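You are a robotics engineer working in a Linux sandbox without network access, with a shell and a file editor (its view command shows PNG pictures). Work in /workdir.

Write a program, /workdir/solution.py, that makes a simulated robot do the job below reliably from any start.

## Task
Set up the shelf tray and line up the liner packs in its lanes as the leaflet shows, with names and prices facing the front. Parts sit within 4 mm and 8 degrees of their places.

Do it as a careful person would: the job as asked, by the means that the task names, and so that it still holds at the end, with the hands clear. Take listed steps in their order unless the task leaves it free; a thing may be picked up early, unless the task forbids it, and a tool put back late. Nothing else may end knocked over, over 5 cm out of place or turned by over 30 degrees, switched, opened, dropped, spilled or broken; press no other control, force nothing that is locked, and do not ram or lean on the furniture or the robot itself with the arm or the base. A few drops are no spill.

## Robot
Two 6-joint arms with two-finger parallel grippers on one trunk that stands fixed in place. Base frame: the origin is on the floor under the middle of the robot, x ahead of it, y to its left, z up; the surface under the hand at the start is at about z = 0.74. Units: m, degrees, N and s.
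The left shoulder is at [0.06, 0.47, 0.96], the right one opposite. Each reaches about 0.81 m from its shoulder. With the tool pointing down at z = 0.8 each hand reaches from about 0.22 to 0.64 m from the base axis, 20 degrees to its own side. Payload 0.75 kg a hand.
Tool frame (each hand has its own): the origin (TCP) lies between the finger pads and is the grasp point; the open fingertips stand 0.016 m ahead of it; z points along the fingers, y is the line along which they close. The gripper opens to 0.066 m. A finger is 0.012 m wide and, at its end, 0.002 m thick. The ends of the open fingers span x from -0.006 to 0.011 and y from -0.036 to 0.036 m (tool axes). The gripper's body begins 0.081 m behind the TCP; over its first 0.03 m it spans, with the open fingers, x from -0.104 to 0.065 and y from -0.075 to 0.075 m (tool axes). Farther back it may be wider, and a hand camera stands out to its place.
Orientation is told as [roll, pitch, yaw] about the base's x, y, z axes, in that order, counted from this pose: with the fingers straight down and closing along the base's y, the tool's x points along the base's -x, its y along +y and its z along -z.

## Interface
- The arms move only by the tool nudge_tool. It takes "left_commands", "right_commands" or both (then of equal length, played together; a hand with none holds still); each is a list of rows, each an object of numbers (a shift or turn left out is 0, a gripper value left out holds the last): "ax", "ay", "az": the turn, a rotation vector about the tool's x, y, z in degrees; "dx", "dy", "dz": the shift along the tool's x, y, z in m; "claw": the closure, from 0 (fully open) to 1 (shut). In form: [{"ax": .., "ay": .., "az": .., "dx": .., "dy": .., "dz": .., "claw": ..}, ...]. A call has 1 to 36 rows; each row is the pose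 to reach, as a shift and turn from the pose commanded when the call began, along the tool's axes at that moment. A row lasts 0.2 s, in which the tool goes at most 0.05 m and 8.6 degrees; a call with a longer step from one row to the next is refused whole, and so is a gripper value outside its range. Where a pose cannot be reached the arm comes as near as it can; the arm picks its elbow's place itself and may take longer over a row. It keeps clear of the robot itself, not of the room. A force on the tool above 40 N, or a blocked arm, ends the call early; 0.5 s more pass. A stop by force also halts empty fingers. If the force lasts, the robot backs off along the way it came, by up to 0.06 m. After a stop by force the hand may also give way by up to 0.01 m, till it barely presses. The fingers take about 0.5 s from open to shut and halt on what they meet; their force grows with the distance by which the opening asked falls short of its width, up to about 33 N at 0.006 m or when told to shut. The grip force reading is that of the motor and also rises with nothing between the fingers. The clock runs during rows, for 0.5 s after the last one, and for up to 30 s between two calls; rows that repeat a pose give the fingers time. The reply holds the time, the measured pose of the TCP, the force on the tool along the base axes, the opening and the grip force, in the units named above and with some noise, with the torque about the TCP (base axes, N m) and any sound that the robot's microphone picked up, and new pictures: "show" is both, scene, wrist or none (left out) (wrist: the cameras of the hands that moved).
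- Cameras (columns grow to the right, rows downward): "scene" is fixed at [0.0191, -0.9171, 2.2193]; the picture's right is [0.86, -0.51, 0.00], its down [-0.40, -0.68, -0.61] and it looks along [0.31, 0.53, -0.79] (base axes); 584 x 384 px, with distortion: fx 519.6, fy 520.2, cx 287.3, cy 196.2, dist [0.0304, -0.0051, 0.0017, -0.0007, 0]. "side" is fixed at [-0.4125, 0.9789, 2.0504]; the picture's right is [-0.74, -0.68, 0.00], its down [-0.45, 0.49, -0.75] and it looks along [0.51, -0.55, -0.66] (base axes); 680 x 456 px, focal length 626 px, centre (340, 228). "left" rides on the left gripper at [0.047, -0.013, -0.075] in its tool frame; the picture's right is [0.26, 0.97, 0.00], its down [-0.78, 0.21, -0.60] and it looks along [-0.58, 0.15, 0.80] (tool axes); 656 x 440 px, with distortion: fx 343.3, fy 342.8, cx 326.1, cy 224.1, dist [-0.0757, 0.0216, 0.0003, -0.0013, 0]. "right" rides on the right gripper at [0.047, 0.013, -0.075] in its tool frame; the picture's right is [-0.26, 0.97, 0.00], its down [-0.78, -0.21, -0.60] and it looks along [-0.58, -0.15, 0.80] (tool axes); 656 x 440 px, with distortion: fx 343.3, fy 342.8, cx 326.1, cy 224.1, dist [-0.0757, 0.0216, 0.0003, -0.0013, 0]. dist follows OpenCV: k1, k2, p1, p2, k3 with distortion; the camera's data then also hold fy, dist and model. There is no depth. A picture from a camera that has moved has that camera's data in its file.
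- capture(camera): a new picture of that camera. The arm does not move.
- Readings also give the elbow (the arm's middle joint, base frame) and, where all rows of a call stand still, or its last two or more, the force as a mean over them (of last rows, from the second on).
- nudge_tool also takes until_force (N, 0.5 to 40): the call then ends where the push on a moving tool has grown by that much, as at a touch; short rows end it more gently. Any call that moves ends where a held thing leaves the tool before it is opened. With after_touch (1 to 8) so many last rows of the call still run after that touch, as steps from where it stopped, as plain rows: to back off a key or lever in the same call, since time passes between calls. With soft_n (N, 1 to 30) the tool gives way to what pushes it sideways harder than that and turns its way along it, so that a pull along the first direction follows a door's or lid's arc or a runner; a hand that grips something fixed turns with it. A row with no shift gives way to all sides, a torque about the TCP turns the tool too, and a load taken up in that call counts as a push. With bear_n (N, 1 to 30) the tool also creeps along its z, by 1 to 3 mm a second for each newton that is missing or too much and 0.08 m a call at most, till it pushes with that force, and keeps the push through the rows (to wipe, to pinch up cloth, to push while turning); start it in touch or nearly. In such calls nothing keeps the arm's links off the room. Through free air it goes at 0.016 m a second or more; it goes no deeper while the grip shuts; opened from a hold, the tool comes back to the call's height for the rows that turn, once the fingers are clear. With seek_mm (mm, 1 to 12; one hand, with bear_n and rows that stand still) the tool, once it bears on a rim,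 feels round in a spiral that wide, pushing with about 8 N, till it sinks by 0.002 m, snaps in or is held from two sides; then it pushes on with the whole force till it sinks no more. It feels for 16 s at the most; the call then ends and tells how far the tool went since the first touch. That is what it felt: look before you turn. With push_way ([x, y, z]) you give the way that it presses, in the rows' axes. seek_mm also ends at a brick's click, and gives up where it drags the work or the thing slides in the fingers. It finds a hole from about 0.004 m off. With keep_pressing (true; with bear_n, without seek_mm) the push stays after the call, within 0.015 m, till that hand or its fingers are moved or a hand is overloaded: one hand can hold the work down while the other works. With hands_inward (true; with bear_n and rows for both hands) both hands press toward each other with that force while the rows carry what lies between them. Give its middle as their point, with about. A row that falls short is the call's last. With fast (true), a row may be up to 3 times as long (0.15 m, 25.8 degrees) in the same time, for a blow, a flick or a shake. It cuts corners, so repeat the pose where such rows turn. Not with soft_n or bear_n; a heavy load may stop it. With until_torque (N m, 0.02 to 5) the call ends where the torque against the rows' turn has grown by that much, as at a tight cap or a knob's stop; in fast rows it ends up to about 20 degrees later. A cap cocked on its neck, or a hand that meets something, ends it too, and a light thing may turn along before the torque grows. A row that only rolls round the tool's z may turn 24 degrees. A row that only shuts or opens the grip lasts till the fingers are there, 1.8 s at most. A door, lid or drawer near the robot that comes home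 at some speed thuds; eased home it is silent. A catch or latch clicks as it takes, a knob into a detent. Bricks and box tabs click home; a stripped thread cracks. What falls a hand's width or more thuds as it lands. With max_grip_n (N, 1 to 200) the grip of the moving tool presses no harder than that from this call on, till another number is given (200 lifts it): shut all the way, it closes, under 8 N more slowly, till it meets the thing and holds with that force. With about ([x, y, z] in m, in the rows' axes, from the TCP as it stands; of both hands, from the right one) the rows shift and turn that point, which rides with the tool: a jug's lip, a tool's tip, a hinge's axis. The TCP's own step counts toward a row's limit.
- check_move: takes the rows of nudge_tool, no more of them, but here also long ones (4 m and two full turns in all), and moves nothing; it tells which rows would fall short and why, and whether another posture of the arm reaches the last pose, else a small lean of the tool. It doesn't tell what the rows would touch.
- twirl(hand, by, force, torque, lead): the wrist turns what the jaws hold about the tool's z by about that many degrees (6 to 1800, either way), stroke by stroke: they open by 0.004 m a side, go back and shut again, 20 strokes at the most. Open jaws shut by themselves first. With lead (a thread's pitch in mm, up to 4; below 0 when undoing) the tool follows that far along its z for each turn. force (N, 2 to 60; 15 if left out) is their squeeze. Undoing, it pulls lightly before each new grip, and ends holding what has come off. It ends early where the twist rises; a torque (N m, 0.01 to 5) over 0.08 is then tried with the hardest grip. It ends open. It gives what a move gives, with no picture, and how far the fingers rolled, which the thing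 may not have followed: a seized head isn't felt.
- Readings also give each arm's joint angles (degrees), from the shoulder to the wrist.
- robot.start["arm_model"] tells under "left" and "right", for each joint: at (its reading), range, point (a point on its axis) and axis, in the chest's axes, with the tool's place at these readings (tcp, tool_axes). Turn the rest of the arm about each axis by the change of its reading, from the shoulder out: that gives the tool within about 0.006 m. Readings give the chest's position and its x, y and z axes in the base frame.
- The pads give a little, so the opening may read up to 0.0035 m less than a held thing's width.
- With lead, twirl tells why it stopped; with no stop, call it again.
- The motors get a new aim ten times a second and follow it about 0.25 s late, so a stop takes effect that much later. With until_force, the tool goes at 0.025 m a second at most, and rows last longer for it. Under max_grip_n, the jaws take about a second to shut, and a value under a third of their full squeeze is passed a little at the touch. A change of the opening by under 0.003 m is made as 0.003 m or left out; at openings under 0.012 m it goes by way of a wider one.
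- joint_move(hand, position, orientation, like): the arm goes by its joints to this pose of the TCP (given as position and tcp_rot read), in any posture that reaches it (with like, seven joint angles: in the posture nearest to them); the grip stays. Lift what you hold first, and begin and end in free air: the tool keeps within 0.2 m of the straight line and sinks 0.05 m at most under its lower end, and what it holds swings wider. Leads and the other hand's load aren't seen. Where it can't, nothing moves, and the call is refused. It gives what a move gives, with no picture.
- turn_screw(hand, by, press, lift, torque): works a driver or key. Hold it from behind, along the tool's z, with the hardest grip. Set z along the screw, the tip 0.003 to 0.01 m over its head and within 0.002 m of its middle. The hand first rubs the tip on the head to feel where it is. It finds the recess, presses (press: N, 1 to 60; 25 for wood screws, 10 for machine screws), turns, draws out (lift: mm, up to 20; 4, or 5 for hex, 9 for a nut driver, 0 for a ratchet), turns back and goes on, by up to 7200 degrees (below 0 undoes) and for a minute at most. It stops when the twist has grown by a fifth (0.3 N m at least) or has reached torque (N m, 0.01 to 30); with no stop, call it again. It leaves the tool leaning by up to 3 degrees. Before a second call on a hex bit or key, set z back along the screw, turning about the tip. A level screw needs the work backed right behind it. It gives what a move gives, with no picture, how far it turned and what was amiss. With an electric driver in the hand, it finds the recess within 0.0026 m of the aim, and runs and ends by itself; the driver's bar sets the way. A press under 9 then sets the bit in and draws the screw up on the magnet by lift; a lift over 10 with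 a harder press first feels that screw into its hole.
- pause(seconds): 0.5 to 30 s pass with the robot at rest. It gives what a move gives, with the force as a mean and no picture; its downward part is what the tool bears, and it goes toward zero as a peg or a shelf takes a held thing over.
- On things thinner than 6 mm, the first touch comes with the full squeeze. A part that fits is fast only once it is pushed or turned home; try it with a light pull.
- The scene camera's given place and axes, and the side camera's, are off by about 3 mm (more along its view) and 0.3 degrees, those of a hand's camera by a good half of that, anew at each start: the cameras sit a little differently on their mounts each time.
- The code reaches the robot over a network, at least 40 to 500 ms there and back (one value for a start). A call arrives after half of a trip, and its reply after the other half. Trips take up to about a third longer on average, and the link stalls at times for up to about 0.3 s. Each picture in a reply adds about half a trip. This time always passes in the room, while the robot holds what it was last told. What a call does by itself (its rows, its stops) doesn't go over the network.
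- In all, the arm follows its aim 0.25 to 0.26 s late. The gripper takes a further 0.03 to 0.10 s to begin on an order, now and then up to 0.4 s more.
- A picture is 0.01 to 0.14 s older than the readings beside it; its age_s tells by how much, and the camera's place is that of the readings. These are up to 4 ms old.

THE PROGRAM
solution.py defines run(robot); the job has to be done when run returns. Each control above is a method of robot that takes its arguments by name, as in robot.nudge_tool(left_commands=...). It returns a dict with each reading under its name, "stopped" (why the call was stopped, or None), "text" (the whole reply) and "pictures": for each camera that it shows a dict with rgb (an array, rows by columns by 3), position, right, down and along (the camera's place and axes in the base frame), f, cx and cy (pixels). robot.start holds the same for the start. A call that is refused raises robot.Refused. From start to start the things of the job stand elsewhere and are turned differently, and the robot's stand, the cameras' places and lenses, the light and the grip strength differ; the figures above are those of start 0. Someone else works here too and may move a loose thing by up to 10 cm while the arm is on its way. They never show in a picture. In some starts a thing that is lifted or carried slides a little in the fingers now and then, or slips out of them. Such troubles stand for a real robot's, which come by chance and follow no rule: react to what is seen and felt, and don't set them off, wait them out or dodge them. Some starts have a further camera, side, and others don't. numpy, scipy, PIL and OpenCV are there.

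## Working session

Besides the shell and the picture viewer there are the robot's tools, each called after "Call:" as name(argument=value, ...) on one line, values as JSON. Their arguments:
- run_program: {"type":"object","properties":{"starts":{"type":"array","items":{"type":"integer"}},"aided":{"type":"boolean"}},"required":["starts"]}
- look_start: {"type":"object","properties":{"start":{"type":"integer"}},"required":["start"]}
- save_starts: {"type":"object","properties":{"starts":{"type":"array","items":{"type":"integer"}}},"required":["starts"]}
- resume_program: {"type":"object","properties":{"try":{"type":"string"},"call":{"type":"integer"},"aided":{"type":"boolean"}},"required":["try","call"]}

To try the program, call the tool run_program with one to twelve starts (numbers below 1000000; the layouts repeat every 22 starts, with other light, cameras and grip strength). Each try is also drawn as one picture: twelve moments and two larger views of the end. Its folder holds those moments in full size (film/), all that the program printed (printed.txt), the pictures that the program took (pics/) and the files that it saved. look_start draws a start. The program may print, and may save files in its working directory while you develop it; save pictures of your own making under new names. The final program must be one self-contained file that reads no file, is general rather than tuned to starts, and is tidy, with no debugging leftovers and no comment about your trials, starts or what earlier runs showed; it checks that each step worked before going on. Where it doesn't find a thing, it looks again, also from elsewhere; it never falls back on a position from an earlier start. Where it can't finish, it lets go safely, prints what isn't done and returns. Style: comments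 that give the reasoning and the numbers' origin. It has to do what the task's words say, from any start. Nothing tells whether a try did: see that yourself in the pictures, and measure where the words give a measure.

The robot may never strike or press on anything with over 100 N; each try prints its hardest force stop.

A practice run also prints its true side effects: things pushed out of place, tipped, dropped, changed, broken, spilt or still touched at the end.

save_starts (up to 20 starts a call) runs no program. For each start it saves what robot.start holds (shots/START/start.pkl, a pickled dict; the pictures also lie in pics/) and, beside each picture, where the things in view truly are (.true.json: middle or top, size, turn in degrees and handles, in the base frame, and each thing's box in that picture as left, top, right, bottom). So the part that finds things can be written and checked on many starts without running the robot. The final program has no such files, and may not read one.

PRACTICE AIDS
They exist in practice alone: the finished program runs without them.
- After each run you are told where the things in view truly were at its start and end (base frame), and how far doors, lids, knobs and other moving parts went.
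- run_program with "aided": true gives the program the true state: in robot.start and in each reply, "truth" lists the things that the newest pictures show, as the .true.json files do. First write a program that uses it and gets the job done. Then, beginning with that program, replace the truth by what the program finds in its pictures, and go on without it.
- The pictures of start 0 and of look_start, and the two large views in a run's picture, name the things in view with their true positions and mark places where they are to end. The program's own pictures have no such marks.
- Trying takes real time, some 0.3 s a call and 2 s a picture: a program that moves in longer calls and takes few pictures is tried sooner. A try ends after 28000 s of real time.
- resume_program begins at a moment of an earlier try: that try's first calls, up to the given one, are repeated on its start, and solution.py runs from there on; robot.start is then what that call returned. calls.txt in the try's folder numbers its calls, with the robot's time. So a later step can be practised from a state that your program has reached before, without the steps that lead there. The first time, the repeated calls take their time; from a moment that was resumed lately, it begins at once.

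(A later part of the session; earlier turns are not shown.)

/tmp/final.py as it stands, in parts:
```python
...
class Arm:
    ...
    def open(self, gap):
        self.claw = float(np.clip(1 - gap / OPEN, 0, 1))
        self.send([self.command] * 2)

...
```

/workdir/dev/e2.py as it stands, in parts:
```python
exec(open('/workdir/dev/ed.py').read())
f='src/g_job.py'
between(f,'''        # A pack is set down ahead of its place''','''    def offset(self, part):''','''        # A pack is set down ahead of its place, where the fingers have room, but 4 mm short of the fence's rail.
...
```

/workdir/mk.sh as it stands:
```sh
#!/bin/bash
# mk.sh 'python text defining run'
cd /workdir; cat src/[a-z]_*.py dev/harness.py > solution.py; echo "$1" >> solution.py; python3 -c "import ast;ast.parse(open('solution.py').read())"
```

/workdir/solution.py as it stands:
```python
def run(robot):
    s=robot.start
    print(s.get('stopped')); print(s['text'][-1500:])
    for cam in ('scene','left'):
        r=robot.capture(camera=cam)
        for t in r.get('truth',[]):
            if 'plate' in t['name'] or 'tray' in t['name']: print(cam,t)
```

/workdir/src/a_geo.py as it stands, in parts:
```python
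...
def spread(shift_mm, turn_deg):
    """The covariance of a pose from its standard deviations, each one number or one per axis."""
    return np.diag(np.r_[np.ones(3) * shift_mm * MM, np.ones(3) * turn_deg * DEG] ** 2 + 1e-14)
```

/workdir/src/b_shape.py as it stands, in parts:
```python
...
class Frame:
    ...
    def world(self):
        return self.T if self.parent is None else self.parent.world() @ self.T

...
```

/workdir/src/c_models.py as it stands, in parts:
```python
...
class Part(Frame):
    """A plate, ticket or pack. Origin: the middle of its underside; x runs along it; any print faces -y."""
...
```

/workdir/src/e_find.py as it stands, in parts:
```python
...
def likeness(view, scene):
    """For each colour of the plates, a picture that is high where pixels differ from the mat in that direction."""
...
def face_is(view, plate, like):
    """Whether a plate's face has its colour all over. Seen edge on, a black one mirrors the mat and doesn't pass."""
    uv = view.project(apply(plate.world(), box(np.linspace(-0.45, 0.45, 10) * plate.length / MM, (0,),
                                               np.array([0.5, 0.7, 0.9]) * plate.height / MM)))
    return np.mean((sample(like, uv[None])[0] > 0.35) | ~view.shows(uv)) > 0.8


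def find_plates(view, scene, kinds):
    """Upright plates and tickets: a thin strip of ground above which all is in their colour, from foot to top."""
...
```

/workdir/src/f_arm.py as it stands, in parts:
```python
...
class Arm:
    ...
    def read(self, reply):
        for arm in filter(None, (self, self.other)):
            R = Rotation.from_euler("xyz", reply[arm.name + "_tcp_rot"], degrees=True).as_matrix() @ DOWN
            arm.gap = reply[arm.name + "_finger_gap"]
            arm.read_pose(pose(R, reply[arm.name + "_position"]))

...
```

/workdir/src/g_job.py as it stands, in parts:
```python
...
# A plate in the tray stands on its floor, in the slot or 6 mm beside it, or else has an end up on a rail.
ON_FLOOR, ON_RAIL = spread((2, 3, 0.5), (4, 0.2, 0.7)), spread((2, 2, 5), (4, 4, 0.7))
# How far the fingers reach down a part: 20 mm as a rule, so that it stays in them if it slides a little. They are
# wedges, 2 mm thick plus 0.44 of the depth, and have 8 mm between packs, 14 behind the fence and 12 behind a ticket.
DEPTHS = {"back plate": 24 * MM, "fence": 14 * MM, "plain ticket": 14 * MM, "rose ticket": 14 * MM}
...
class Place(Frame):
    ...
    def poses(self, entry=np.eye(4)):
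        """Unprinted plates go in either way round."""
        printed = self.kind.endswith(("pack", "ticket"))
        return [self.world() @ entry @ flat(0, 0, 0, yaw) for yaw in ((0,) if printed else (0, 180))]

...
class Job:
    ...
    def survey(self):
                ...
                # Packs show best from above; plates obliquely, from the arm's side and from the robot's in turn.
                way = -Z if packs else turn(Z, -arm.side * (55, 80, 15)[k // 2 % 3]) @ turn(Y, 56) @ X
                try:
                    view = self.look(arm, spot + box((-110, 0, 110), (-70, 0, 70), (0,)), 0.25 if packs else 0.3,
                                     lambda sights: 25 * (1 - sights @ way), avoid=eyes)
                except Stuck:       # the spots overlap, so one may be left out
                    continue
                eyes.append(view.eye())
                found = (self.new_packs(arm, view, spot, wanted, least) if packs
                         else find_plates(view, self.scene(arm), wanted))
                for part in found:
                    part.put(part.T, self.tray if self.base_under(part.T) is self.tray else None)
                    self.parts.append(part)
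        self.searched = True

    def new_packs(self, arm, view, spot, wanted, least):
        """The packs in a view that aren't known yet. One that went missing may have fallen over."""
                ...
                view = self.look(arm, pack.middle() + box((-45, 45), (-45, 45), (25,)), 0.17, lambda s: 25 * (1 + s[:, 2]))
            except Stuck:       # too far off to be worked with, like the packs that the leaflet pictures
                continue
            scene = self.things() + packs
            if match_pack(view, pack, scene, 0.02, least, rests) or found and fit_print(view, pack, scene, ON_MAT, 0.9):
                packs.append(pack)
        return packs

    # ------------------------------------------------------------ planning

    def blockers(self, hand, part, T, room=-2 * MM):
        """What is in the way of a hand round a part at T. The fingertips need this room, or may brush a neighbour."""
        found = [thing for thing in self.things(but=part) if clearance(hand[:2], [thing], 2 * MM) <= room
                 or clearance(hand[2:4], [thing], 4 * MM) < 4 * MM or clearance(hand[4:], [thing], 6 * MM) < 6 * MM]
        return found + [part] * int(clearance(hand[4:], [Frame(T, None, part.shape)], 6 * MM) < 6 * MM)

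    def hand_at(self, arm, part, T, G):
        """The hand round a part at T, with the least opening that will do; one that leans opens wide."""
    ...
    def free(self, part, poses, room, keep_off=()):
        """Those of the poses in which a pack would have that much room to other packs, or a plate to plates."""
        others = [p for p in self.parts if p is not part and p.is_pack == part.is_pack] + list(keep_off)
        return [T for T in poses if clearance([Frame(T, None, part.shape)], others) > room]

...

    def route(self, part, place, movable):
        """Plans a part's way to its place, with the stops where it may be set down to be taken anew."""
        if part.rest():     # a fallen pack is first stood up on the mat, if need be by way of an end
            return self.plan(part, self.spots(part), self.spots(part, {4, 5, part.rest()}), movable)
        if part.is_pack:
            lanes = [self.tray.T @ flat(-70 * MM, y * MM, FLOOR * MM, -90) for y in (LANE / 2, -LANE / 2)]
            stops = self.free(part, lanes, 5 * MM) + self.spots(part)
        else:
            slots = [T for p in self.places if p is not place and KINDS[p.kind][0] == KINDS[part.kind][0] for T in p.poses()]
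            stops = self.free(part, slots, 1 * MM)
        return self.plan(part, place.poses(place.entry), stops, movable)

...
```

```bash
cd /workdir && grep -l "left the tool" runs/*/printed.txt runs/*/say.txt 2>/dev/null | wc -l; grep -h -A1 "left the tool" runs/*/printed.txt runs/*/say.txt 2>/dev/null | grep FORGET | sed 's/.*FORGET //; s/\[.*//' | sort | uniq -c; grep -A1 "left the tool" runs/*/printed.txt runs/*/say.txt 2>/dev/null | grep FORGET | grep -v pack; ls -d runs/*/log.pkl | wc -l; cat src/d_fit.py | sed -n 1,284p
```

```text
53
      4 back plate
      2 divider
     36 plain pack
     18 rose pack
runs/028_start10/printed.txt-[96] FORGET back plate[513,-129,833,32] held
runs/041_start61/printed.txt-[112] FORGET back plate[578,-256,817,1] held
runs/055_start136/printed.txt-[172] FORGET divider[594,-111,834,0] held
runs/028_start10/say.txt-[96] FORGET back plate[513,-129,833,32] held
runs/041_start61/say.txt-[112] FORGET back plate[578,-256,817,1] held
runs/055_start136/say.txt-[172] FORGET divider[594,-111,834,0] held
200


# ---------------------------------------------------------------- fitting shapes to pictures

def camera_pose(picture):
    axes = np.array([picture["right"], picture["down"], picture["along"]], float).T
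    return pose(Rotation.from_matrix(axes).as_matrix(), picture["position"])


class View:
    """A picture with its lens and the frame of its camera."""

    def __init__(self, picture, frame=None):
        self.frame = frame or Frame(camera_pose(picture))
        self.f = np.array([picture["f"], picture.get("fy", picture["f"])], float)
        self.centre = np.array([picture["cx"], picture["cy"]], float)
        self.dist = np.array(picture.get("dist", np.zeros(5)), float)
        self.rgb = cv2.GaussianBlur(np.asarray(picture["rgb"], np.float32), (0, 0), 0.7)
        self.free = np.ones(self.rgb.shape[:2], bool)

    def eye(self):
        return self.frame.world()[:3, 3]

    def pixels(self, local):
        depth = np.maximum(local[..., 2], 1e-3)
        x, y = local[..., 0] / depth, local[..., 1] / depth
        k1, k2, p1, p2, k3 = self.dist
        r2 = np.minimum(x * x + y * y, 2)       # the lens polynomial only holds inside the picture
        radial = 1 + r2 * (k1 + r2 * (k2 + r2 * k3))
        u = x * radial + 2 * p1 * x * y + p2 * (r2 + 2 * x * x)
        v = y * radial + 2 * p2 * x * y + p1 * (r2 + 2 * y * y)
        return np.stack([u, v], -1) * self.f + self.centre

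    def project(self, points):
        return self.pixels(apply(inv(self.frame.world()), points))

    def rays(self, uv):
        K = np.array([[self.f[0], 0, self.centre[0]], [0, self.f[1], self.centre[1]], [0, 0, 1]])
        xy = cv2.undistortPoints(np.asarray(uv, float).reshape(-1, 1, 2), K, self.dist).reshape(-1, 2)
        return np.c_[xy, np.ones(len(xy))] @ self.frame.world()[:3, :3].T

    def shows(self, uv, margin=3):
        h, w = self.free.shape
        u, v = uv[..., 0], uv[..., 1]
        inside = (u > margin) & (u < w - 1 - margin) & (v > margin) & (v < h - 1 - margin)
        return inside & self.free[np.clip(v, 0, h - 1).astype(int), np.clip(u, 0, w - 1).astype(int)]

    def sees(self, points, things):
        """Which of the points are in the picture and not behind one of the things."""
        return self.shows(self.project(points)) & (cast(things, self.eye(), points - self.eye())[0] > 0.99)

    def colours(self, things, pitch):
        """The colour that the things give to every pitch-th pixel, or -1."""
        h, w = self.free.shape
        grid = np.stack(np.meshgrid(np.arange(pitch // 2, w, pitch), np.arange(pitch // 2, h, pitch)), -1)
        return cast(things, self.eye(), self.rays(grid))[1].reshape(grid.shape[:2])

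    def hide(self, things, margin=6):
        """Leaves the pixels of these things out of all measurements."""
        hit = (self.colours(things, 4) >= 0).astype(np.uint8)
        hit = cv2.resize(hit, self.free.shape[::-1], interpolation=cv2.INTER_NEAREST)
        self.free &= cv2.dilate(hit, np.ones((2 * margin + 1,) * 2)) == 0


def sample(image, uv):
    uv = uv.astype(np.float32)
    return cv2.remap(image, uv[..., 0], uv[..., 1], cv2.INTER_LINEAR, borderMode=cv2.BORDER_REPLICATE)


def evolve(score, first, later, rounds):
    """A random search for the best of six standard normal numbers; score(candidates, round) rates many at once."""
    random = np.random.default_rng(0)
    candidates = random.normal(size=(first, 6))
    candidates[0] = 0
    for k in range(rounds):
        best = candidates[np.argsort(0.5 * (candidates ** 2).sum(1) - score(candidates, k))[:30]]
        # New candidates lie round the best ones, scattered as these differ among themselves.
        a, b, c = (best[random.integers(n, size=later)] for n in (15, 30, 30))
        candidates = np.r_[best, a + 0.5 * (b - c) + random.normal(size=a.shape) * 0.1 * 0.78 ** k]
    return best[0]


class Outline:
    """Points on the visible outlines of some things, with the change of colour expected across them."""

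    def __init__(self, view, things, scene):
        self.view, self.things = view, things
        found = [self.silhouette(i) for i in range(len(things))]
        self.thing, self.local, along, outward, own = (np.concatenate(column) for column in zip(*found))
        if not len(own):
            return
        points = self.points()
        uv = view.project(points)
        tangent = view.project(points + 1e-4 * along) - uv
        normal = unit(tangent[:, ::-1] * (1, -1) + 1e-12)
        normal *= np.sign(((view.project(points + 1e-4 * outward) - uv) * normal).sum(1))[:, None]
        depth = apply(inv(view.frame.world()), points)[:, 2]
        # One ray just inside the outline tells that it is visible, two outside what lies behind it.
        rays = view.rays(np.concatenate([uv + k * normal for k in (-0.3, 1.0, 2.5)]))
        distance, colour = (a.reshape(3, -1) for a in cast(scene, view.eye(), rays))
        keep = ((colour[0] == own) & (np.abs(distance[0] - depth) < 0.01 + 0.03 * depth) & (colour[1] >= 0)
                & (colour[1] == colour[2]) & (distance[1] > depth - 0.006) & CONTRAST[own, colour[1]].any(1))
        self.thing, self.local, self.normal = self.thing[keep], self.local[keep], normal[keep]
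        self.contrast = CONTRAST[own, colour[1]][keep]

    def silhouette(self, i, spacing=4):
        shape, T = self.things[i].shape, self.things[i].world()
        to_camera = inv(self.view.frame.world()) @ T
        sight = inv(to_camera)[:3, 3] - shape.a
        edges = np.nonzero(((sight * shape.n1).sum(1) > 0) != ((sight * shape.n2).sum(1) > 0))[0]
        run = shape.b - shape.a
        counts = (np.linalg.norm(run[edges], axis=1) / (0.7 * MM)).astype(int) + 1
        e, n = np.repeat(edges, counts), np.repeat(counts, counts)
        along = (np.arange(len(e)) - np.repeat(np.cumsum(counts) - counts, counts) + 0.5) / n
        local = shape.a[e] + along[:, None] * run[e]
        seen = apply(to_camera, local)
        uv = self.view.pixels(seen)
        length = np.linalg.norm(self.view.pixels(apply(to_camera, local + run[e] / n[:, None])) - uv, axis=1)
        length = np.minimum(length, spacing) * (self.view.shows(uv) & (seen[:, 2] > 0.02))
        pick = np.nonzero(np.diff(np.cumsum(length) // spacing, prepend=0))[0]
        e = e[pick]
        return (np.full(len(e), i), local[pick], unit(run[e]) @ T[:3, :3].T,
                (shape.n1[e] + shape.n2[e]) @ T[:3, :3].T, shape.colour[shape.solid[e]])

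    def points(self):
        T = np.array([thing.world() for thing in self.things])[self.thing]
        return np.einsum("nij,nj->ni", T[:, :3, :3], self.local) + T[:, :3, 3]

    def linearise(self, frame):
        """The points' pixels, and their change (n, 2, 6) with a small step of a frame."""
        points, T = self.points(), frame.world()
        uv = self.view.project(points)
        by_shift = np.stack([(self.view.project(points + 1e-6 * e) - uv) / 1e-6 for e in np.eye(3)], -1)
        by_turn = np.cross((points - T[:3, 3])[:, None], by_shift)
        sign = -1 if self.view.frame.within(frame) and not self.things[0].within(frame) else 1
        return uv, sign * np.concatenate([by_shift @ T[:3, :3], by_turn @ T[:3, :3]], -1)

    def measure(self, reach):
        """Finds the edge that goes with each point, up to reach pixels off, and how clear it is (0 to 1)."""
        uv = self.view.project(self.points())
        offsets = np.arange(-reach - 1, reach + 1.01, 0.5)
        line = uv[:, None] + offsets[:, None] * self.normal[:, None]
        rgb, way = sample(self.view.rgb, line), unit(self.contrast)[:, None]
        # The ratio of colours picks the edge in any light; their difference places it without bias.
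        ratio = (np.log((rgb[:, 4:] + 10) / (rgb[:, :-4] + 10)) * way).sum(2) * self.view.shows(line[:, 2:-2], 1)
        slope = ((rgb[:, 4:] - rgb[:, :-4]) / (rgb[:, -1:] + 10) * way).sum(2)
        offsets, rows = offsets[2:-2], np.arange(len(uv))
        j = (ratio * np.exp(-0.5 * (offsets / reach) ** 2)).argmax(1)
        for _ in range(2):
            j = np.clip(j, 1, len(offsets) - 2)
            j = j - 1 + np.argmax([slope[rows, j + k] for k in (-1, 0, 1)], 0)
        peak = (j > 0) & (j < len(offsets) - 1)
        j = np.clip(j, 1, len(offsets) - 2)
        a, b, c = (slope[rows, j + k] for k in (-1, 0, 1))
        offset = offsets[j] + 0.5 * np.clip(0.5 * (a - c) / np.minimum(a - 2 * b + c, -1e-8), -1, 1)
        self.edge = uv + offset[:, None] * self.normal
        strength = ratio[rows, j] / np.linalg.norm(self.contrast, axis=1)
        self.clarity = np.clip(4 * strength, 0, 1) * peak * (ratio[rows, j] > 0.05)

    def misfit(self):
        return ((self.view.project(self.points()) - self.edge) * self.normal).sum(1)


class Fit:
    """Moves a frame, within its prior covariance, so that the things' outlines lie on the picture's edges.

    The frame is that of the things or of the camera. It is put back unless the fit is good: share is the part
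    of the outline that lies on an edge, count the number of such points.
    """

    def __init__(self, view, things, scene, frame, prior, least=0.6):
        self.view, self.frame, self.start = view, frame, frame.T
        self.root, self.covariance = np.linalg.cholesky(prior), prior
        self.share = self.count = 0
        slack = 1.75 if COLOUR_NAMES.index("black") in things[0].shape.colour else 1     # glossy black edges wander
        for reach in (None, 5, 3.5, 2.5, 2):
            if reach in (None, 5, 2.5):
                self.outline = Outline(view, things, scene)
            if len(self.outline.thing) < 10:
                break
            self.refine(reach * slack) if reach else self.search()
        else:
            on_edge = (np.abs(self.outline.misfit()) < 1.2 * slack) & (self.outline.clarity > 0.3)
            self.share, self.count = on_edge.mean(), on_edge.sum()
        self.moved = difference(self.start, frame.T)
        enough = 12 if things[0].shape.half.max() < 0.03 else 20        # tickets are small
        self.good = self.share >= least and self.count >= enough
        if not self.good:
            frame.T = self.start

    def search(self):
        """Scores random poses from the whole prior, on ever sharper pictures."""
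        uv, J = self.outline.linearise(self.frame)
        k = np.unique(np.linspace(0, len(uv) - 1, 250).astype(int))
        uv, J, contrast, normal = uv[k], J[k] @ self.root, self.outline.contrast[k], self.outline.normal[k]
        way = contrast / (contrast ** 2).sum(1)[:, None]
        weights = np.c_[way * normal[:, :1], way * normal[:, 1:]].astype(np.float32)
        scatter = np.sqrt(6 * np.mean(J ** 2))
        logs, (h, w) = np.log(self.view.rgb + 10), self.view.free.shape

        def score(candidates, k):
            blur = max(min(scatter / 4, 6) * 0.78 ** k, 1.3)
            image = cv2.GaussianBlur(logs, (0, 0), blur)
            gradient = np.dstack([cv2.Sobel(image, -1, 1, 0), cv2.Sobel(image, -1, 0, 1)]) * self.view.free[..., None]
            gradient[[0, -1]] = gradient[:, [0, -1]] = 0
            u = np.clip(uv[:, 0] + candidates @ J[:, 0].T + 0.5, 0, w - 1).astype(int)
            v = np.clip(uv[:, 1] + candidates @ J[:, 1].T + 0.5, 0, h - 1).astype(int)
            # Sobel's gain is 8; a blurred edge of the expected contrast has the slope 0.4 / blur.
            match = np.einsum("pnc,nc->pn", gradient[v, u], weights) * (blur / 3.2)
            return np.clip(match, -0.15, 0.6).sum(1)

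        if scatter > 1.5:
            self.frame.T = self.start @ step(self.root @ evolve(score, 3000 if scatter > 10 else 800, 600, 8))

    def refine(self, reach):
        outline = self.outline
        outline.measure(reach)
        for _ in range(4):
            uv, J = outline.linearise(self.frame)
            J, r = np.einsum("ni,nik->nk", outline.normal, J) @ self.root, ((uv - outline.edge) * outline.normal).sum(1)
            # Neighbouring points err alike, so each counts as if it were half the reach off.
            w = outline.clarity / (1 + (r / (0.3 * reach)) ** 2) ** 2 / (0.5 * reach) ** 2
            left = np.linalg.inv(np.eye(6) + J.T @ (J * w[:, None]))
            slope = np.linalg.solve(self.root, difference(self.start, self.frame.T)) + J.T @ (w * r)
            self.frame.T = self.frame.T @ step(-self.root @ left @ slope)
        self.covariance = self.root @ left @ self.root.T


def fit_print(view, pack, scene, prior, least_seen=0.6):
    """Moves a pack so that the print on its top matches the picture. Returns the correlation, or 0 if poor."""
    root, start, others = np.linalg.cholesky(prior), pack.world(), [t for t in scene if t is not pack]
    to_camera = inv(view.frame.world()) @ start
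    pixels_per_mm = view.f[0] * MM / np.linalg.norm(apply(to_camera, pack.height * Z))

    def matcher(blur, pitch, at, channel, waves_only=False):
        points, rgb = (a.reshape(-1, 3) for a in pack_print(pack.kind, blur, pitch))
        seen = view.sees(apply(start @ step(root @ at), points), others)
        if seen.mean() < least_seen * (0.5 if waves_only else 1):
            return None
        points, expected = points[seen], channel(rgb[seen])
        image = channel(cv2.GaussianBlur(view.rgb, (0, 0), 0.8 * blur * pixels_per_mm))
        # Light falls unevenly on the dome: plain slopes are taken out of both picture and print.
        across = points[:, 1:2] == np.unique(points[:, 1]) if waves_only else np.c_[np.ones(len(points)), points[:, 1]]
        slopes = np.linalg.qr(np.c_[across, points[:, 0]])[0]
        # Behind the waves nothing is printed lighter than the film, so what is lighter there is a highlight.
        lettered = points[:, 1] > -9 * MM
        film = lettered & (expected >= np.median(expected[lettered]))
        expected = unit(expected - slopes @ (slopes.T @ expected))

        def compare(candidates):
            x = candidates @ root.T
            moved = points @ Rotation.from_rotvec(x[:, 3:]).as_matrix().transpose(0, 2, 1) + x[:, None, :3]
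            values = sample(image, view.pixels(apply(to_camera, moved))).astype(float)
            values[:, lettered] = np.minimum(values[:, lettered], np.median(values[:, film], 1, keepdims=True))
            return unit(values - values @ slopes @ slopes.T + 1e-9), expected
        return compare

    # Hue tells the print from other edges; green, which is sharper, then places it.
    by_hue = matcher(2.0, 3.0, np.zeros(6), lambda rgb: -tint(pack.kind, rgb))
    if not by_hue:
        return 0
    found = evolve(lambda candidates, _: 200 * np.dot(*by_hue(candidates)), 800, 200, 8)
    by_green = matcher(1.2, 1.5, found, lambda rgb: rgb[..., 1])
    if not by_green:
        return 0

    def residuals(candidates):
        values, expected = by_green(candidates)
        return np.c_[30 * (values - expected * (values @ expected)[:, None]), 0.25 * candidates]

    def slopes(z):
        return (residuals(z + 0.03 * np.eye(6)) - residuals(z - 0.03 * np.eye(6))).T / 0.06

    # The loss discounts highlights on the film.
    found = least_squares(lambda z: residuals(z[None])[0], found, slopes, loss="soft_l1", f_scale=0.3, max_nfev=15).x
    # A straight coloured edge can match the stripes of the print, but not what varies along them.
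    by_waves = matcher(1.2, 1.5, found, lambda rgb: -tint(pack.kind, rgb), waves_only=True)
    if not by_waves:
        return 0
    hue, green, waves = (np.dot(*compare(found[None]))[0] for compare in (by_hue, by_green, by_waves))
    if hue + green < 1.24 or waves < 0.35:
        return 0
    pack.put(start @ step(root @ found), pack.parent)
    return (hue + green + waves) / 3
```

```bash
cd /workdir && for f in runs/028_start10 runs/041_start61 runs/055_start136; do echo == $f; grep -n -B4 -A14 "left the tool" $f/say.txt | cut -c1-190 | head -34; tail -3 $f/printed.txt | cut -c1-200; done
```

```text
== runs/028_start10
39-[67] survey -> 15 missing []
40-[85] tray off goal by [-1.  -0.1  0.5  0.  -0.  -0.1]
41-[85] grasp R back plate[585,-264,748,0] tip [-28.8   0.   46. ] tilt 0 lean 0 cam 0.0
42-[95]  put at [-122.     0.     5.5] tip [-28.5  -0.   45.6] tilt -0 lean -0 cam 0.0
43:  !! call 96 stopped: stopped in row 8 (right hand): the held thing left the tool; the commanded pose is now the measured one
44-[96] FORGET back plate[513,-129,833,32] held
45-[102]     fit back plate BAD 0.07 n=4 moved [-0.  -1.1 -0.   0.1 -0.   0.2] sd [6.8 2.  0.2 1.  0.1 1.4]
46-[110]     fit back plate BAD 0.17 n=6 moved [-51.1  -1.1  -0.    0.1   0.   -0.6] sd [4.6 3.1 0.2 1.  0.1 2.2]
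47-[123]     fit back plate BAD 0.00 n=0 moved [-1.   0.1  0.  -0.  -0.   0. ] sd [23.8  5.1  0.2  1.   0.1  2.7]
48-[123]     fit back plate BAD 0.00 n=0 moved [ 0.6 -0.2  0.   0.   0.   0.1] sd [4.3 4.9 0.2 1.  0.1 1.8]
49-[162] survey -> 14 missing ['back plate']
50-[162] FREE HANDS after Stuck('no back plate is to be seen')
51-[174]     fit back plate BAD 0.16 n=5 moved [ 1.7 -1.8 -0.   0.1 -0.   0.3] sd [7.  2.  0.2 1.  0.1 1.3]
52-[187]     fit back plate BAD 0.00 n=0 moved [-24.5   1.8   0.   -0.1   0.   -0.6] sd [6.5 1.5 0.2 1.  0.1 1. ]
53-[213]     fit back plate BAD 0.00 n=0 moved [0. 0. 0. 0. 0. 0.] sd [5.  2.5 0.2 1.  0.1 2. ]
54-[213]     fit back plate BAD 0.00 n=0 moved [0. 0. 0. 0. 0. 0.] sd [5.  2.7 0.2 1.  0.1 2. ]
55-[213]     fit back plate BAD 0.00 n=0 moved [0. 0. 0. 0. 0. 0.] sd [6.  3.  0.2 1.  0.1 2. ]
56-[221]     fit back plate BAD 0.00 n=0 moved [0. 0. 0. 0. 0. 0.] sd [31.   3.5  0.2  1.   0.1  2.9]
57-[221]     fit back plate BAD 0.00 n=0 moved [0. 0. 0. 0. 0. 0.] sd [31.   4.1  0.2  1.   0.1  2.9]
[296] FREE HANDS after None
Not in place: back plate, divider, divider, divider, plain pack, plain pack, plain pack, plain pack, rose pack, rose pack, rose pack, rose pack, fence, plain ticket, rose ticket.
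calls 298 time 778.8 cpu 33
== runs/041_start61
22-[82]     fit plain ticket BAD 0.65 n=11 moved [-1.6  9.3 -0.  -0.2  0.  11.7] sd [1.6 0.7 0.2 1.  0.1 1.3]
23-[82] survey -> 15 missing []
24-[102] tray off goal by [ 1.2 -0.7  1.2  0.1 -0.   0.1]
25-[102] grasp R back plate[579,-254,748,1] tip [-28.8   0.   46. ] tilt 0 lean 0 cam 0.0
26:[112] !! stopped: stopped in row 6 (right hand): the held thing left the tool; the commanded pose is now the measured one
27-[112] FORGET back plate[578,-256,817,1] held
28-[116] survey -> 15 missing []
29-[116] grasp R back plate[570,-255,748,0] tip [-28.8   0.   46. ] tilt 0 lean 0 cam 0.0
30-[125]  put at [-122.     0.     5.5] tip [-28.3   0.   45.7] tilt -0 lean 0 cam 0.0
31-[135]     fit back plate BAD 0.90 n=19 moved [ 0.2 -0.1  0.1  0.  -0.1  0.1] sd [1.3 1.4 2.1 1.1 1.5 0.4]
32-[135]     fit back plate BAD 0.95 n=19 moved [ 0.3 -0.1  0.7  0.  -0.2  0.1] sd [1.7 1.5 5.4 1.2 2.1 0.4]
33-[135]    measure l False back plate[295,56,754,90] held true-est [12.1 -7.1  0. ] yaw 90.0 tilt 1
34-[145]     fit back plate BAD 0.95 n=19 moved [0.5 0.1 0.  0.  0.  0.1] sd [0.9 2.1 0.5 2.3 0.2 0.6]
35-[145]     fit back plate BAD 0.95 n=19 moved [ 0.4  0.  -0.   0.1  0.2  0. ] sd [1.2 1.6 5.  2.5 1.8 0.6]
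36-[145]    measure l False back plate[294,56,753,91]  true-est [11.6 -5.8  0.5] yaw 90.0 tilt 0
37-[145]   released back plate[294,56,754,91] true-est [11.8 -5.7 -0.1] yaw 90.0 tilt 0
38-[145] grasp L back plate[294,56,754,91] tip [76.8  0.  46. ] tilt -18 lean 0 cam 0.3
39-[155]  put at [137.9  -0.    5.5] tip [76.  -0.  45.9] tilt -18 lean 0 cam 0.3
40-[171]   released back plate[555,58,754,90] true-est [10.2 -7.8  0.5] yaw 90.0 tilt 2
--
64-[331]   released plain pack[442,100,753,-89] true-est [12.  -6.4  1. ] yaw -89.0 tilt 0
65-[331] push left [ -0.3 -12.1   0.5   0.   -0.    0.1] tip [  0.  -30.   29.5] tilt 0 lean -0 cam 0.2
66-[342] DONE plain pack [-0.6  0.5  0.4 -0.   0.   0.4] TRUE [0.2 0.2 1. ] yaw -89.0 tilt 0 t 913.0
67-[342] grasp L plain pack[629,422,748,153] tip [ 0.  0. 39.] tilt -6 lean 0 cam -0.1
68:[352] !! stopped: stopped in row 8 (left hand): the held thing left the tool; the commanded pose is now the measured one
69-[352] FORGET plain pack[629,422,771,152] held
70-[352]  put at [-33.4  44.2   5.5] tip [-0.2 -0.  38.1] tilt -6 lean -0 cam -0.1
71-[361] survey -> 15 missing []
72-[361] grasp L plain pack[620,421,748,150] tip [ 0.  0. 39.] tilt -6 lean 0 cam -0.1
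73:[372] !! stopped: stopped in row 7 (left hand): the held thing left the tool; the commanded pose is now the measured one
74-[372] FORGET plain pack[617,423,831,152] held
75-[378] survey -> 15 missing []
76-[378] grasp L plain pack[603,427,748,162] tip [ 0.  0. 39.] tilt 0 lean 0 cam 0.0
77-[389]  put at [-33.4  44.2   5.5] tip [-0.7  0.  40.2] tilt -0 lean 0 cam -0.0
[562] FORGET rose pack[421,308,748,1] 
All parts are in their places.
calls 826 time 2094.7 cpu 94
== runs/055_start136
36-[146]  put at [137.9  -0.    5.5] tip [58.1 -0.  45.4] tilt -36 lean 0 cam 0.6
37-[162]   released back plate[570,48,754,90] true-est [-6.4  1.3  0.5] yaw 90.0 tilt 0
38-[162] DONE back plate [-0.4 -0.4  0.7  0.3  0.1  0.1]  t 488.9
39-[162] grasp R divider[593,-111,748,0] tip [-36.8   0.   22. ] tilt 30 lean -0 cam 0.5
40:[172] !! stopped: stopped in row 9 (right hand): the held thing left the tool; the commanded pose is now the measured one
41-[172] FORGET divider[594,-111,834,0] held
42-[177] survey -> 15 missing []
43-[177] grasp R divider[594,-161,748,1] tip [-36.8   0.   22. ] tilt 30 lean -0 cam 0.5
44-[187]  put at [8.  0.  5.5] tip [-36.2   0.   22.3] tilt 30 lean -0 cam 0.5
45-[207]   released divider[441,48,754,0] true-est [-5.   1.4  0.5] yaw -90.0 tilt 4
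46-[207] grasp L divider[441,48,754,0] tip [ 0.  0. 22.] tilt 12 lean -0 cam 0.2
47-[219]  put at [ 7.9 88.4  5.5] tip [-0.1 -0.  19.7] tilt 12 lean -0 cam 0.2
48-[239]   released divider[440,136,754,0] true-est [-5.2  1.4  0.5] yaw -90.0 tilt 0
49-[239] DONE divider [ 0.2  0.2 -0.4  0.1 -0.1  0. ] TRUE [-1.  -0.4  0.5] yaw -90.0 tilt 0 t 708.1
50-[239] grasp R divider[583,-112,748,1] tip [-36.8   0.   22. ] tilt 30 lean -0 cam 0.5
51-[249]  put at [ 7.9 -0.   5.5] tip [-36.6   0.   21.3] tilt 30 lean 0 cam 0.5
52-[268]     fit tray BAD 0.60 n=101 moved [-0.4  1.6 -0.  -0.   0.   0. ] sd [0.1 0.3 0.3 0.1 0.1 0.1]
53-[268]   released divider[440,48,754,0] true-est [-5.   2.1  0.4] yaw -90.0 tilt 5
54-[268] DONE divider [-0.4 -1.7  0.2  4.6 -0.   0. ] TRUE [-1.  -1.   0.5] yaw -90.0 tilt 5 t 795.0
[555] FORGET rose pack[453,215,748,-97] 
All parts are in their places.
calls 870 time 2326.6 cpu 89
```

```bash
cd /workdir && python3 - <<'EOF'
p='src/g_job.py'; s=open(p).read()
s=s.replace('''ON_FLOOR, ON_RAIL = spread((2, 3, 0.5), (4, 0.2, 0.7)), spread((2, 2, 5), (4, 4, 0.7))
''','''ON_FLOOR, ON_RAIL = spread((2, 3, 0.5), (4, 0.2, 0.7)), spread((2, 2, 5), (4, 4, 0.7))
FALLEN_IN = spread((8, 2, 5), (5, 3, 0.7))      # one that slipped out of the fingers may also be off along its slot
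''')
s=s.replace('''                found = (self.new_packs(arm, view, spot, wanted, least) if packs
                         else find_plates(view, self.scene(arm), wanted))
''','''                found = self.new_packs(arm, view, spot, wanted, least) if packs else self.new_plates(arm, view, wanted)
''')
s=s.replace('''    # ------------------------------------------------------------ planning
''','''    def new_plates(self, arm, view, wanted):
        """The plates in a view that aren't known yet. One that went missing may have dropped into a slot of the tray."""
        scene = self.scene(arm)
        found = find_plates(view, scene, wanted)
        if found or self.lost_at is None:
            return found
        for kind in wanted:
            for place in self.slots(kind):
                plate = Part(kind, place.world(), standing=False)
                if (self.free(plate, [plate.T], 1 * MM)
                        and Fit(view, [plate], scene + [plate], plate, FALLEN_IN, least=0.75).good
                        and face_is(view, plate, likeness(view, scene)[KINDS[kind][3]])):
                    return [plate]
        return []

    # ------------------------------------------------------------ planning
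''')
s=s.replace('''    def route(self, part, place, movable):
''','''    def slots(self, kind):
        """The places whose slots are as long as a plate of this kind."""
        return [place for place in self.places if KINDS[place.kind][0] == KINDS[kind][0]]

    def route(self, part, place, movable):
''')
s=s.replace('''            slots = [T for p in self.places if p is not place and KINDS[p.kind][0] == KINDS[part.kind][0] for T in p.poses()]
            stops = self.free(part, slots, 1 * MM)
''','''            stops = self.free(part, [T for p in self.slots(part.kind) if p is not place for T in p.poses()], 1 * MM)
''')
open(p,'w').write(s)
EOF
ls runs/064_start189/states; ./mk.sh '
def main2(r):
    job=restore(r,"064_start189",86)
    for a in job.arms: a.read(r.robot.start); a.command,a.command_known,a.claw=a.q,False,0.01
    job.arms[0].claw=1.0
    p=next(p for p in job.parts if p.kind=="back plate"); p.put(shift(z=0.06)@job.places[12].world(),None); job.forget(p)
    job.insist(job.fill,job.places[0]); job.free_hands()
def run(robot): dev_run(robot,main2,more=1,fits=1,draw=save_fit)
'
```

```text
144.pkl
67.pkl
86.pkl
```

Call:
resume_program(try="063_start189", call=124, aided=true)

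```text
start 189: the program ran to its end; ended at 332 s after 0 calls; force stops 0; side effects: none; picture: runs/066_start189/film.png
truly, at the start (base frame, m): lane divider middle [0.588, -0.11, 0.769], turned -90.0 degrees; lane divider middle [0.588, -0.16, 0.769], turned -90.0 degrees; lane divider middle [0.588, -0.21, 0.769], turned -90.0 degrees; tall back plate middle [0.588, -0.264, 0.783], turned 0.0 degrees; low front fence middle [0.588, -0.32, 0.767], turned 0.0 degrees; plain liner pack middle [0.658, 0.425, 0.778], turned -86.0 degrees; plain liner pack middle [0.643, 0.215, 0.778], turned 58.0 degrees; plain liner pack middle [0.553, 0.32, 0.778], turned -90.0 degrees; plain liner pack middle [0.448, 0.32, 0.778], turned -93.0 degrees; price ticket middle [0.418, -0.26, 0.766], turned -90.0 degrees; rose liner pack middle [0.658, 0.32, 0.778], turned -96.0 degrees; rose liner pack middle [0.549, 0.443, 0.778], turned 172.0 degrees; rose liner pack middle [0.553, 0.215, 0.778], turned -91.0 degrees; rose liner pack middle [0.448, 0.215, 0.778], turned -96.0 degrees; price ticket middle [0.418, -0.15, 0.766], turned -90.0 degrees; security tag middle [0.248, -0.64, 0.75], turned -110.0 degrees
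truly, at the end (base frame, m): lane divider middle [0.588, -0.11, 0.769], turned -90.0 degrees; lane divider middle [0.588, -0.16, 0.769], turned -90.0 degrees; lane divider middle [0.588, -0.21, 0.769], turned -90.0 degrees; tall back plate middle [0.311, 0.061, 0.795], turned 90.0 degrees; low front fence middle [0.588, -0.32, 0.767], turned 0.0 degrees; plain liner pack middle [0.658, 0.425, 0.778], turned -86.0 degrees; plain liner pack middle [0.643, 0.215, 0.778], turned 58.0 degrees; plain liner pack middle [0.553, 0.32, 0.778], turned -90.0 degrees; plain liner pack middle [0.448, 0.32, 0.778], turned -93.0 degrees; price ticket middle [0.418, -0.26, 0.766], turned -90.0 degrees; rose liner pack middle [0.658, 0.32, 0.778], turned -96.0 degrees; rose liner pack middle [0.549, 0.443, 0.778], turned 172.0 degrees; rose liner pack middle [0.553, 0.215, 0.778], turned -91.0 degrees; rose liner pack middle [0.448, 0.215, 0.778], turned -96.0 degrees; price ticket middle [0.418, -0.15, 0.766], turned -90.0 degrees; shelf tray middle [0.429, 0.051, 0.757], turned -90.0 degrees
Traceback (most recent call last):
  File "solution.py", line 2216, in dev_run
    try: main(r)
         ~~~~^^^
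  File "solution.py", line 2312, in main2
    job=restore(r,"064_start189",86)
  File "solution.py", line 2242, in restore
    job=Job(r); d=pickle.load(open(f'/workdir/runs/{run}/states/{n}.pkl','rb'))
  File "solution.py", line 1268, in __init__
    self.arms = [Arm(robot, "left"), Arm(robot, "right")]
                 ~~~^^^^^^^^^^^^^^^
  File "solution.py", line 949, in __init__
    self.lens = self.view(robot.start["pictures"][name])
                          ~~~~~~~~~~~~~~~~~~~~~~~^^^^^^
KeyError: 'left'
calls 0 time 332.3 cpu 0
```

```bash
cd /workdir && sed -i 's/^def run(robot): dev_run(robot,main2,more=1,fits=1,draw=save_fit)/def run(robot): dev_run(robot,main2,"064_start189",0,more=1,fits=1,draw=save_fit)/' solution.py && tail -3 solution.py
```

```text
    job.insist(job.fill,job.places[0]); job.free_hands()
def run(robot): dev_run(robot,main2,"064_start189",0,more=1,fits=1,draw=save_fit)
```

Call:
resume_program(try="063_start189", call=124, aided=true)

```text
start 189: the program ran to its end; ended at 406 s after 31 calls; force stops 0; side effects: none; picture: runs/067_start189/film.png
truly, at the start (base frame, m): lane divider middle [0.588, -0.11, 0.769], turned -90.0 degrees; lane divider middle [0.588, -0.16, 0.769], turned -90.0 degrees; lane divider middle [0.588, -0.21, 0.769], turned -90.0 degrees; tall back plate middle [0.588, -0.264, 0.783], turned 0.0 degrees; low front fence middle [0.588, -0.32, 0.767], turned 0.0 degrees; plain liner pack middle [0.658, 0.425, 0.778], turned -86.0 degrees; plain liner pack middle [0.643, 0.215, 0.778], turned 58.0 degrees; plain liner pack middle [0.553, 0.32, 0.778], turned -90.0 degrees; plain liner pack middle [0.448, 0.32, 0.778], turned -93.0 degrees; price ticket middle [0.418, -0.26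, 0.766], turned -90.0 degrees; rose liner pack middle [0.658, 0.32, 0.778], turned -96.0 degrees; rose liner pack middle [0.549, 0.443, 0.778], turned 172.0 degrees; rose liner pack middle [0.553, 0.215, 0.778], turned -91.0 degrees; rose liner pack middle [0.448, 0.215, 0.778], turned -96.0 degrees; price ticket middle [0.418, -0.15, 0.766], turned -90.0 degrees; security tag middle [0.248, -0.64, 0.75], turned -110.0 degrees
truly, at the end (base frame, m): lane divider middle [0.588, -0.11, 0.769], turned -90.0 degrees; lane divider middle [0.588, -0.16, 0.769], turned -90.0 degrees; lane divider middle [0.588, -0.21, 0.769], turned -90.0 degrees; tall back plate middle [0.567, 0.051, 0.789], turned 90.0 degrees; low front fence middle [0.588, -0.32, 0.767], turned 0.0 degrees; plain liner pack middle [0.658, 0.425, 0.778], turned -86.0 degrees; plain liner pack middle [0.643, 0.215, 0.778], turned 58.0 degrees; plain liner pack middle [0.553, 0.32, 0.778], turned -90.0 degrees; plain liner pack middle [0.448, 0.32, 0.778], turned -93.0 degrees; price ticket middle [0.418, -0.26, 0.766], turned -90.0 degrees; rose liner pack middle [0.658, 0.32, 0.778], turned -96.0 degrees; rose liner pack middle [0.549, 0.443, 0.778], turned 172.0 degrees; rose liner pack middle [0.553, 0.215, 0.778], turned -91.0 degrees; rose liner pack middle [0.448, 0.215, 0.778], turned -96.0 degrees; price ticket middle [0.418, -0.15, 0.766], turned -90.0 degrees; grey kit board middle [0.553, 0.05, 0.75], turned -90.0 degrees
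[86] FORGET back plate[302,45,814,-90] 
[90]     fit back plate ok 0.75 n=70 moved [ 0.5  0.4 12.6 -9.6  0.3  0.1] sd [2.8 1.9 1.1 1.5 0.4 0.7]
[90]     fit back plate ok 0.96 n=96 moved [-11.4   1.7   7.2  -6.8   3.4  -0.3] sd [1.5 1.  2.1 0.6 0.8 0.5]
[90] survey -> 15 missing []
[90] grasp L back plate[303,56,761,-90] tip [-28.8   0.   46. ] tilt 36 lean -0 cam 0.6
[92]     fit tray ok 0.92 n=326 moved [-0.9 -3.3 -0.2  0.  -0.   0.1] sd [0.1 0.1 0.2 0.1 0.1 0. ]
[92]     fit back plate ok 0.70 n=62 moved [-0.4 -0.7  0.  -0.5 -0.  -0.4] sd [0.8 2.2 0.5 2.  0.2 0.2]
[92]    measure l True back plate[309,54,754,-91]  true-est [1.7 7.  6.5] yaw 90.0 tilt 6
[98]   picked True gap 2.2
[100]  put at [137.9  -0.    5.5] tip [-28.5   0.   46.1] tilt 36 lean 0 cam 0.6
[106]     fit tray ok 0.93 n=329 moved [-1.  -0.6  0.   0.   0.1 -0. ] sd [0.1 0.1 0.3 0.1 0.1 0.1]
[106]     fit back plate BAD 0.51 n=51 moved [-0.4  1.1  2.5  0.3 -0.1  0.1] sd [1.  1.  1.3 0.7 0.9 0.4]
[106]     fit back plate ok 0.98 n=98 moved [-2.6  0.8  8.1  0.3  3.9  0. ] sd [0.6 0.9 1.3 0.4 0.6 0.4]
[106]     fit back plate ok 0.98 n=98 moved [-0.   0.1 -0.   0.   0.   0. ] sd [0.6 0.8 1.2 0.4 0.6 0.4]
[106]    measure r True back plate[565,47,799,-90] held true-est [ 2.9  6.3 -1.3] yaw 90.0 tilt 4
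[113]     fit tray ok 0.93 n=329 moved [-0.9 -0.5 -0.1  0.   0.1  0. ] sd [0.1 0.1 0.2 0.1 0.1 0.1]
[113]     fit back plate ok 0.96 n=47 moved [-0.4 -0.2 -0.3 -0.1  0.7  0. ] sd [0.8 1.3 1.4 1.1 0.7 0.4]
[113]    measure r True back plate[565,45,755,-90] held true-est [ 2.   6.2 -1. ] yaw 90.0 tilt 1
[117]     fit tray ok 0.94 n=328 moved [-1.   0.1  0.   0.   0.1  0. ] sd [0.1 0.1 0.2 0.1 0.1 0.1]
[117]     fit back plate ok 0.98 n=61 moved [ 0.1 -0.3  0.1 -2.6  0.  -0. ] sd [0.6 1.9 0.5 1.7 0.2 0.3]
[117]    measure r True back plate[564,45,754,-90]  true-est [1.7 6.2 0.5] yaw 90.0 tilt 2
[117]   released back plate[564,45,754,-90] true-est [1.7 6.2 0.5] yaw 90.0 tilt 2
[117] DONE back plate [ 0.1  1.3  0.4 -2.5 -0.1 -0. ]  t 405.6
[117] FREE HANDS after None
calls 117 time 405.6 cpu 3
```

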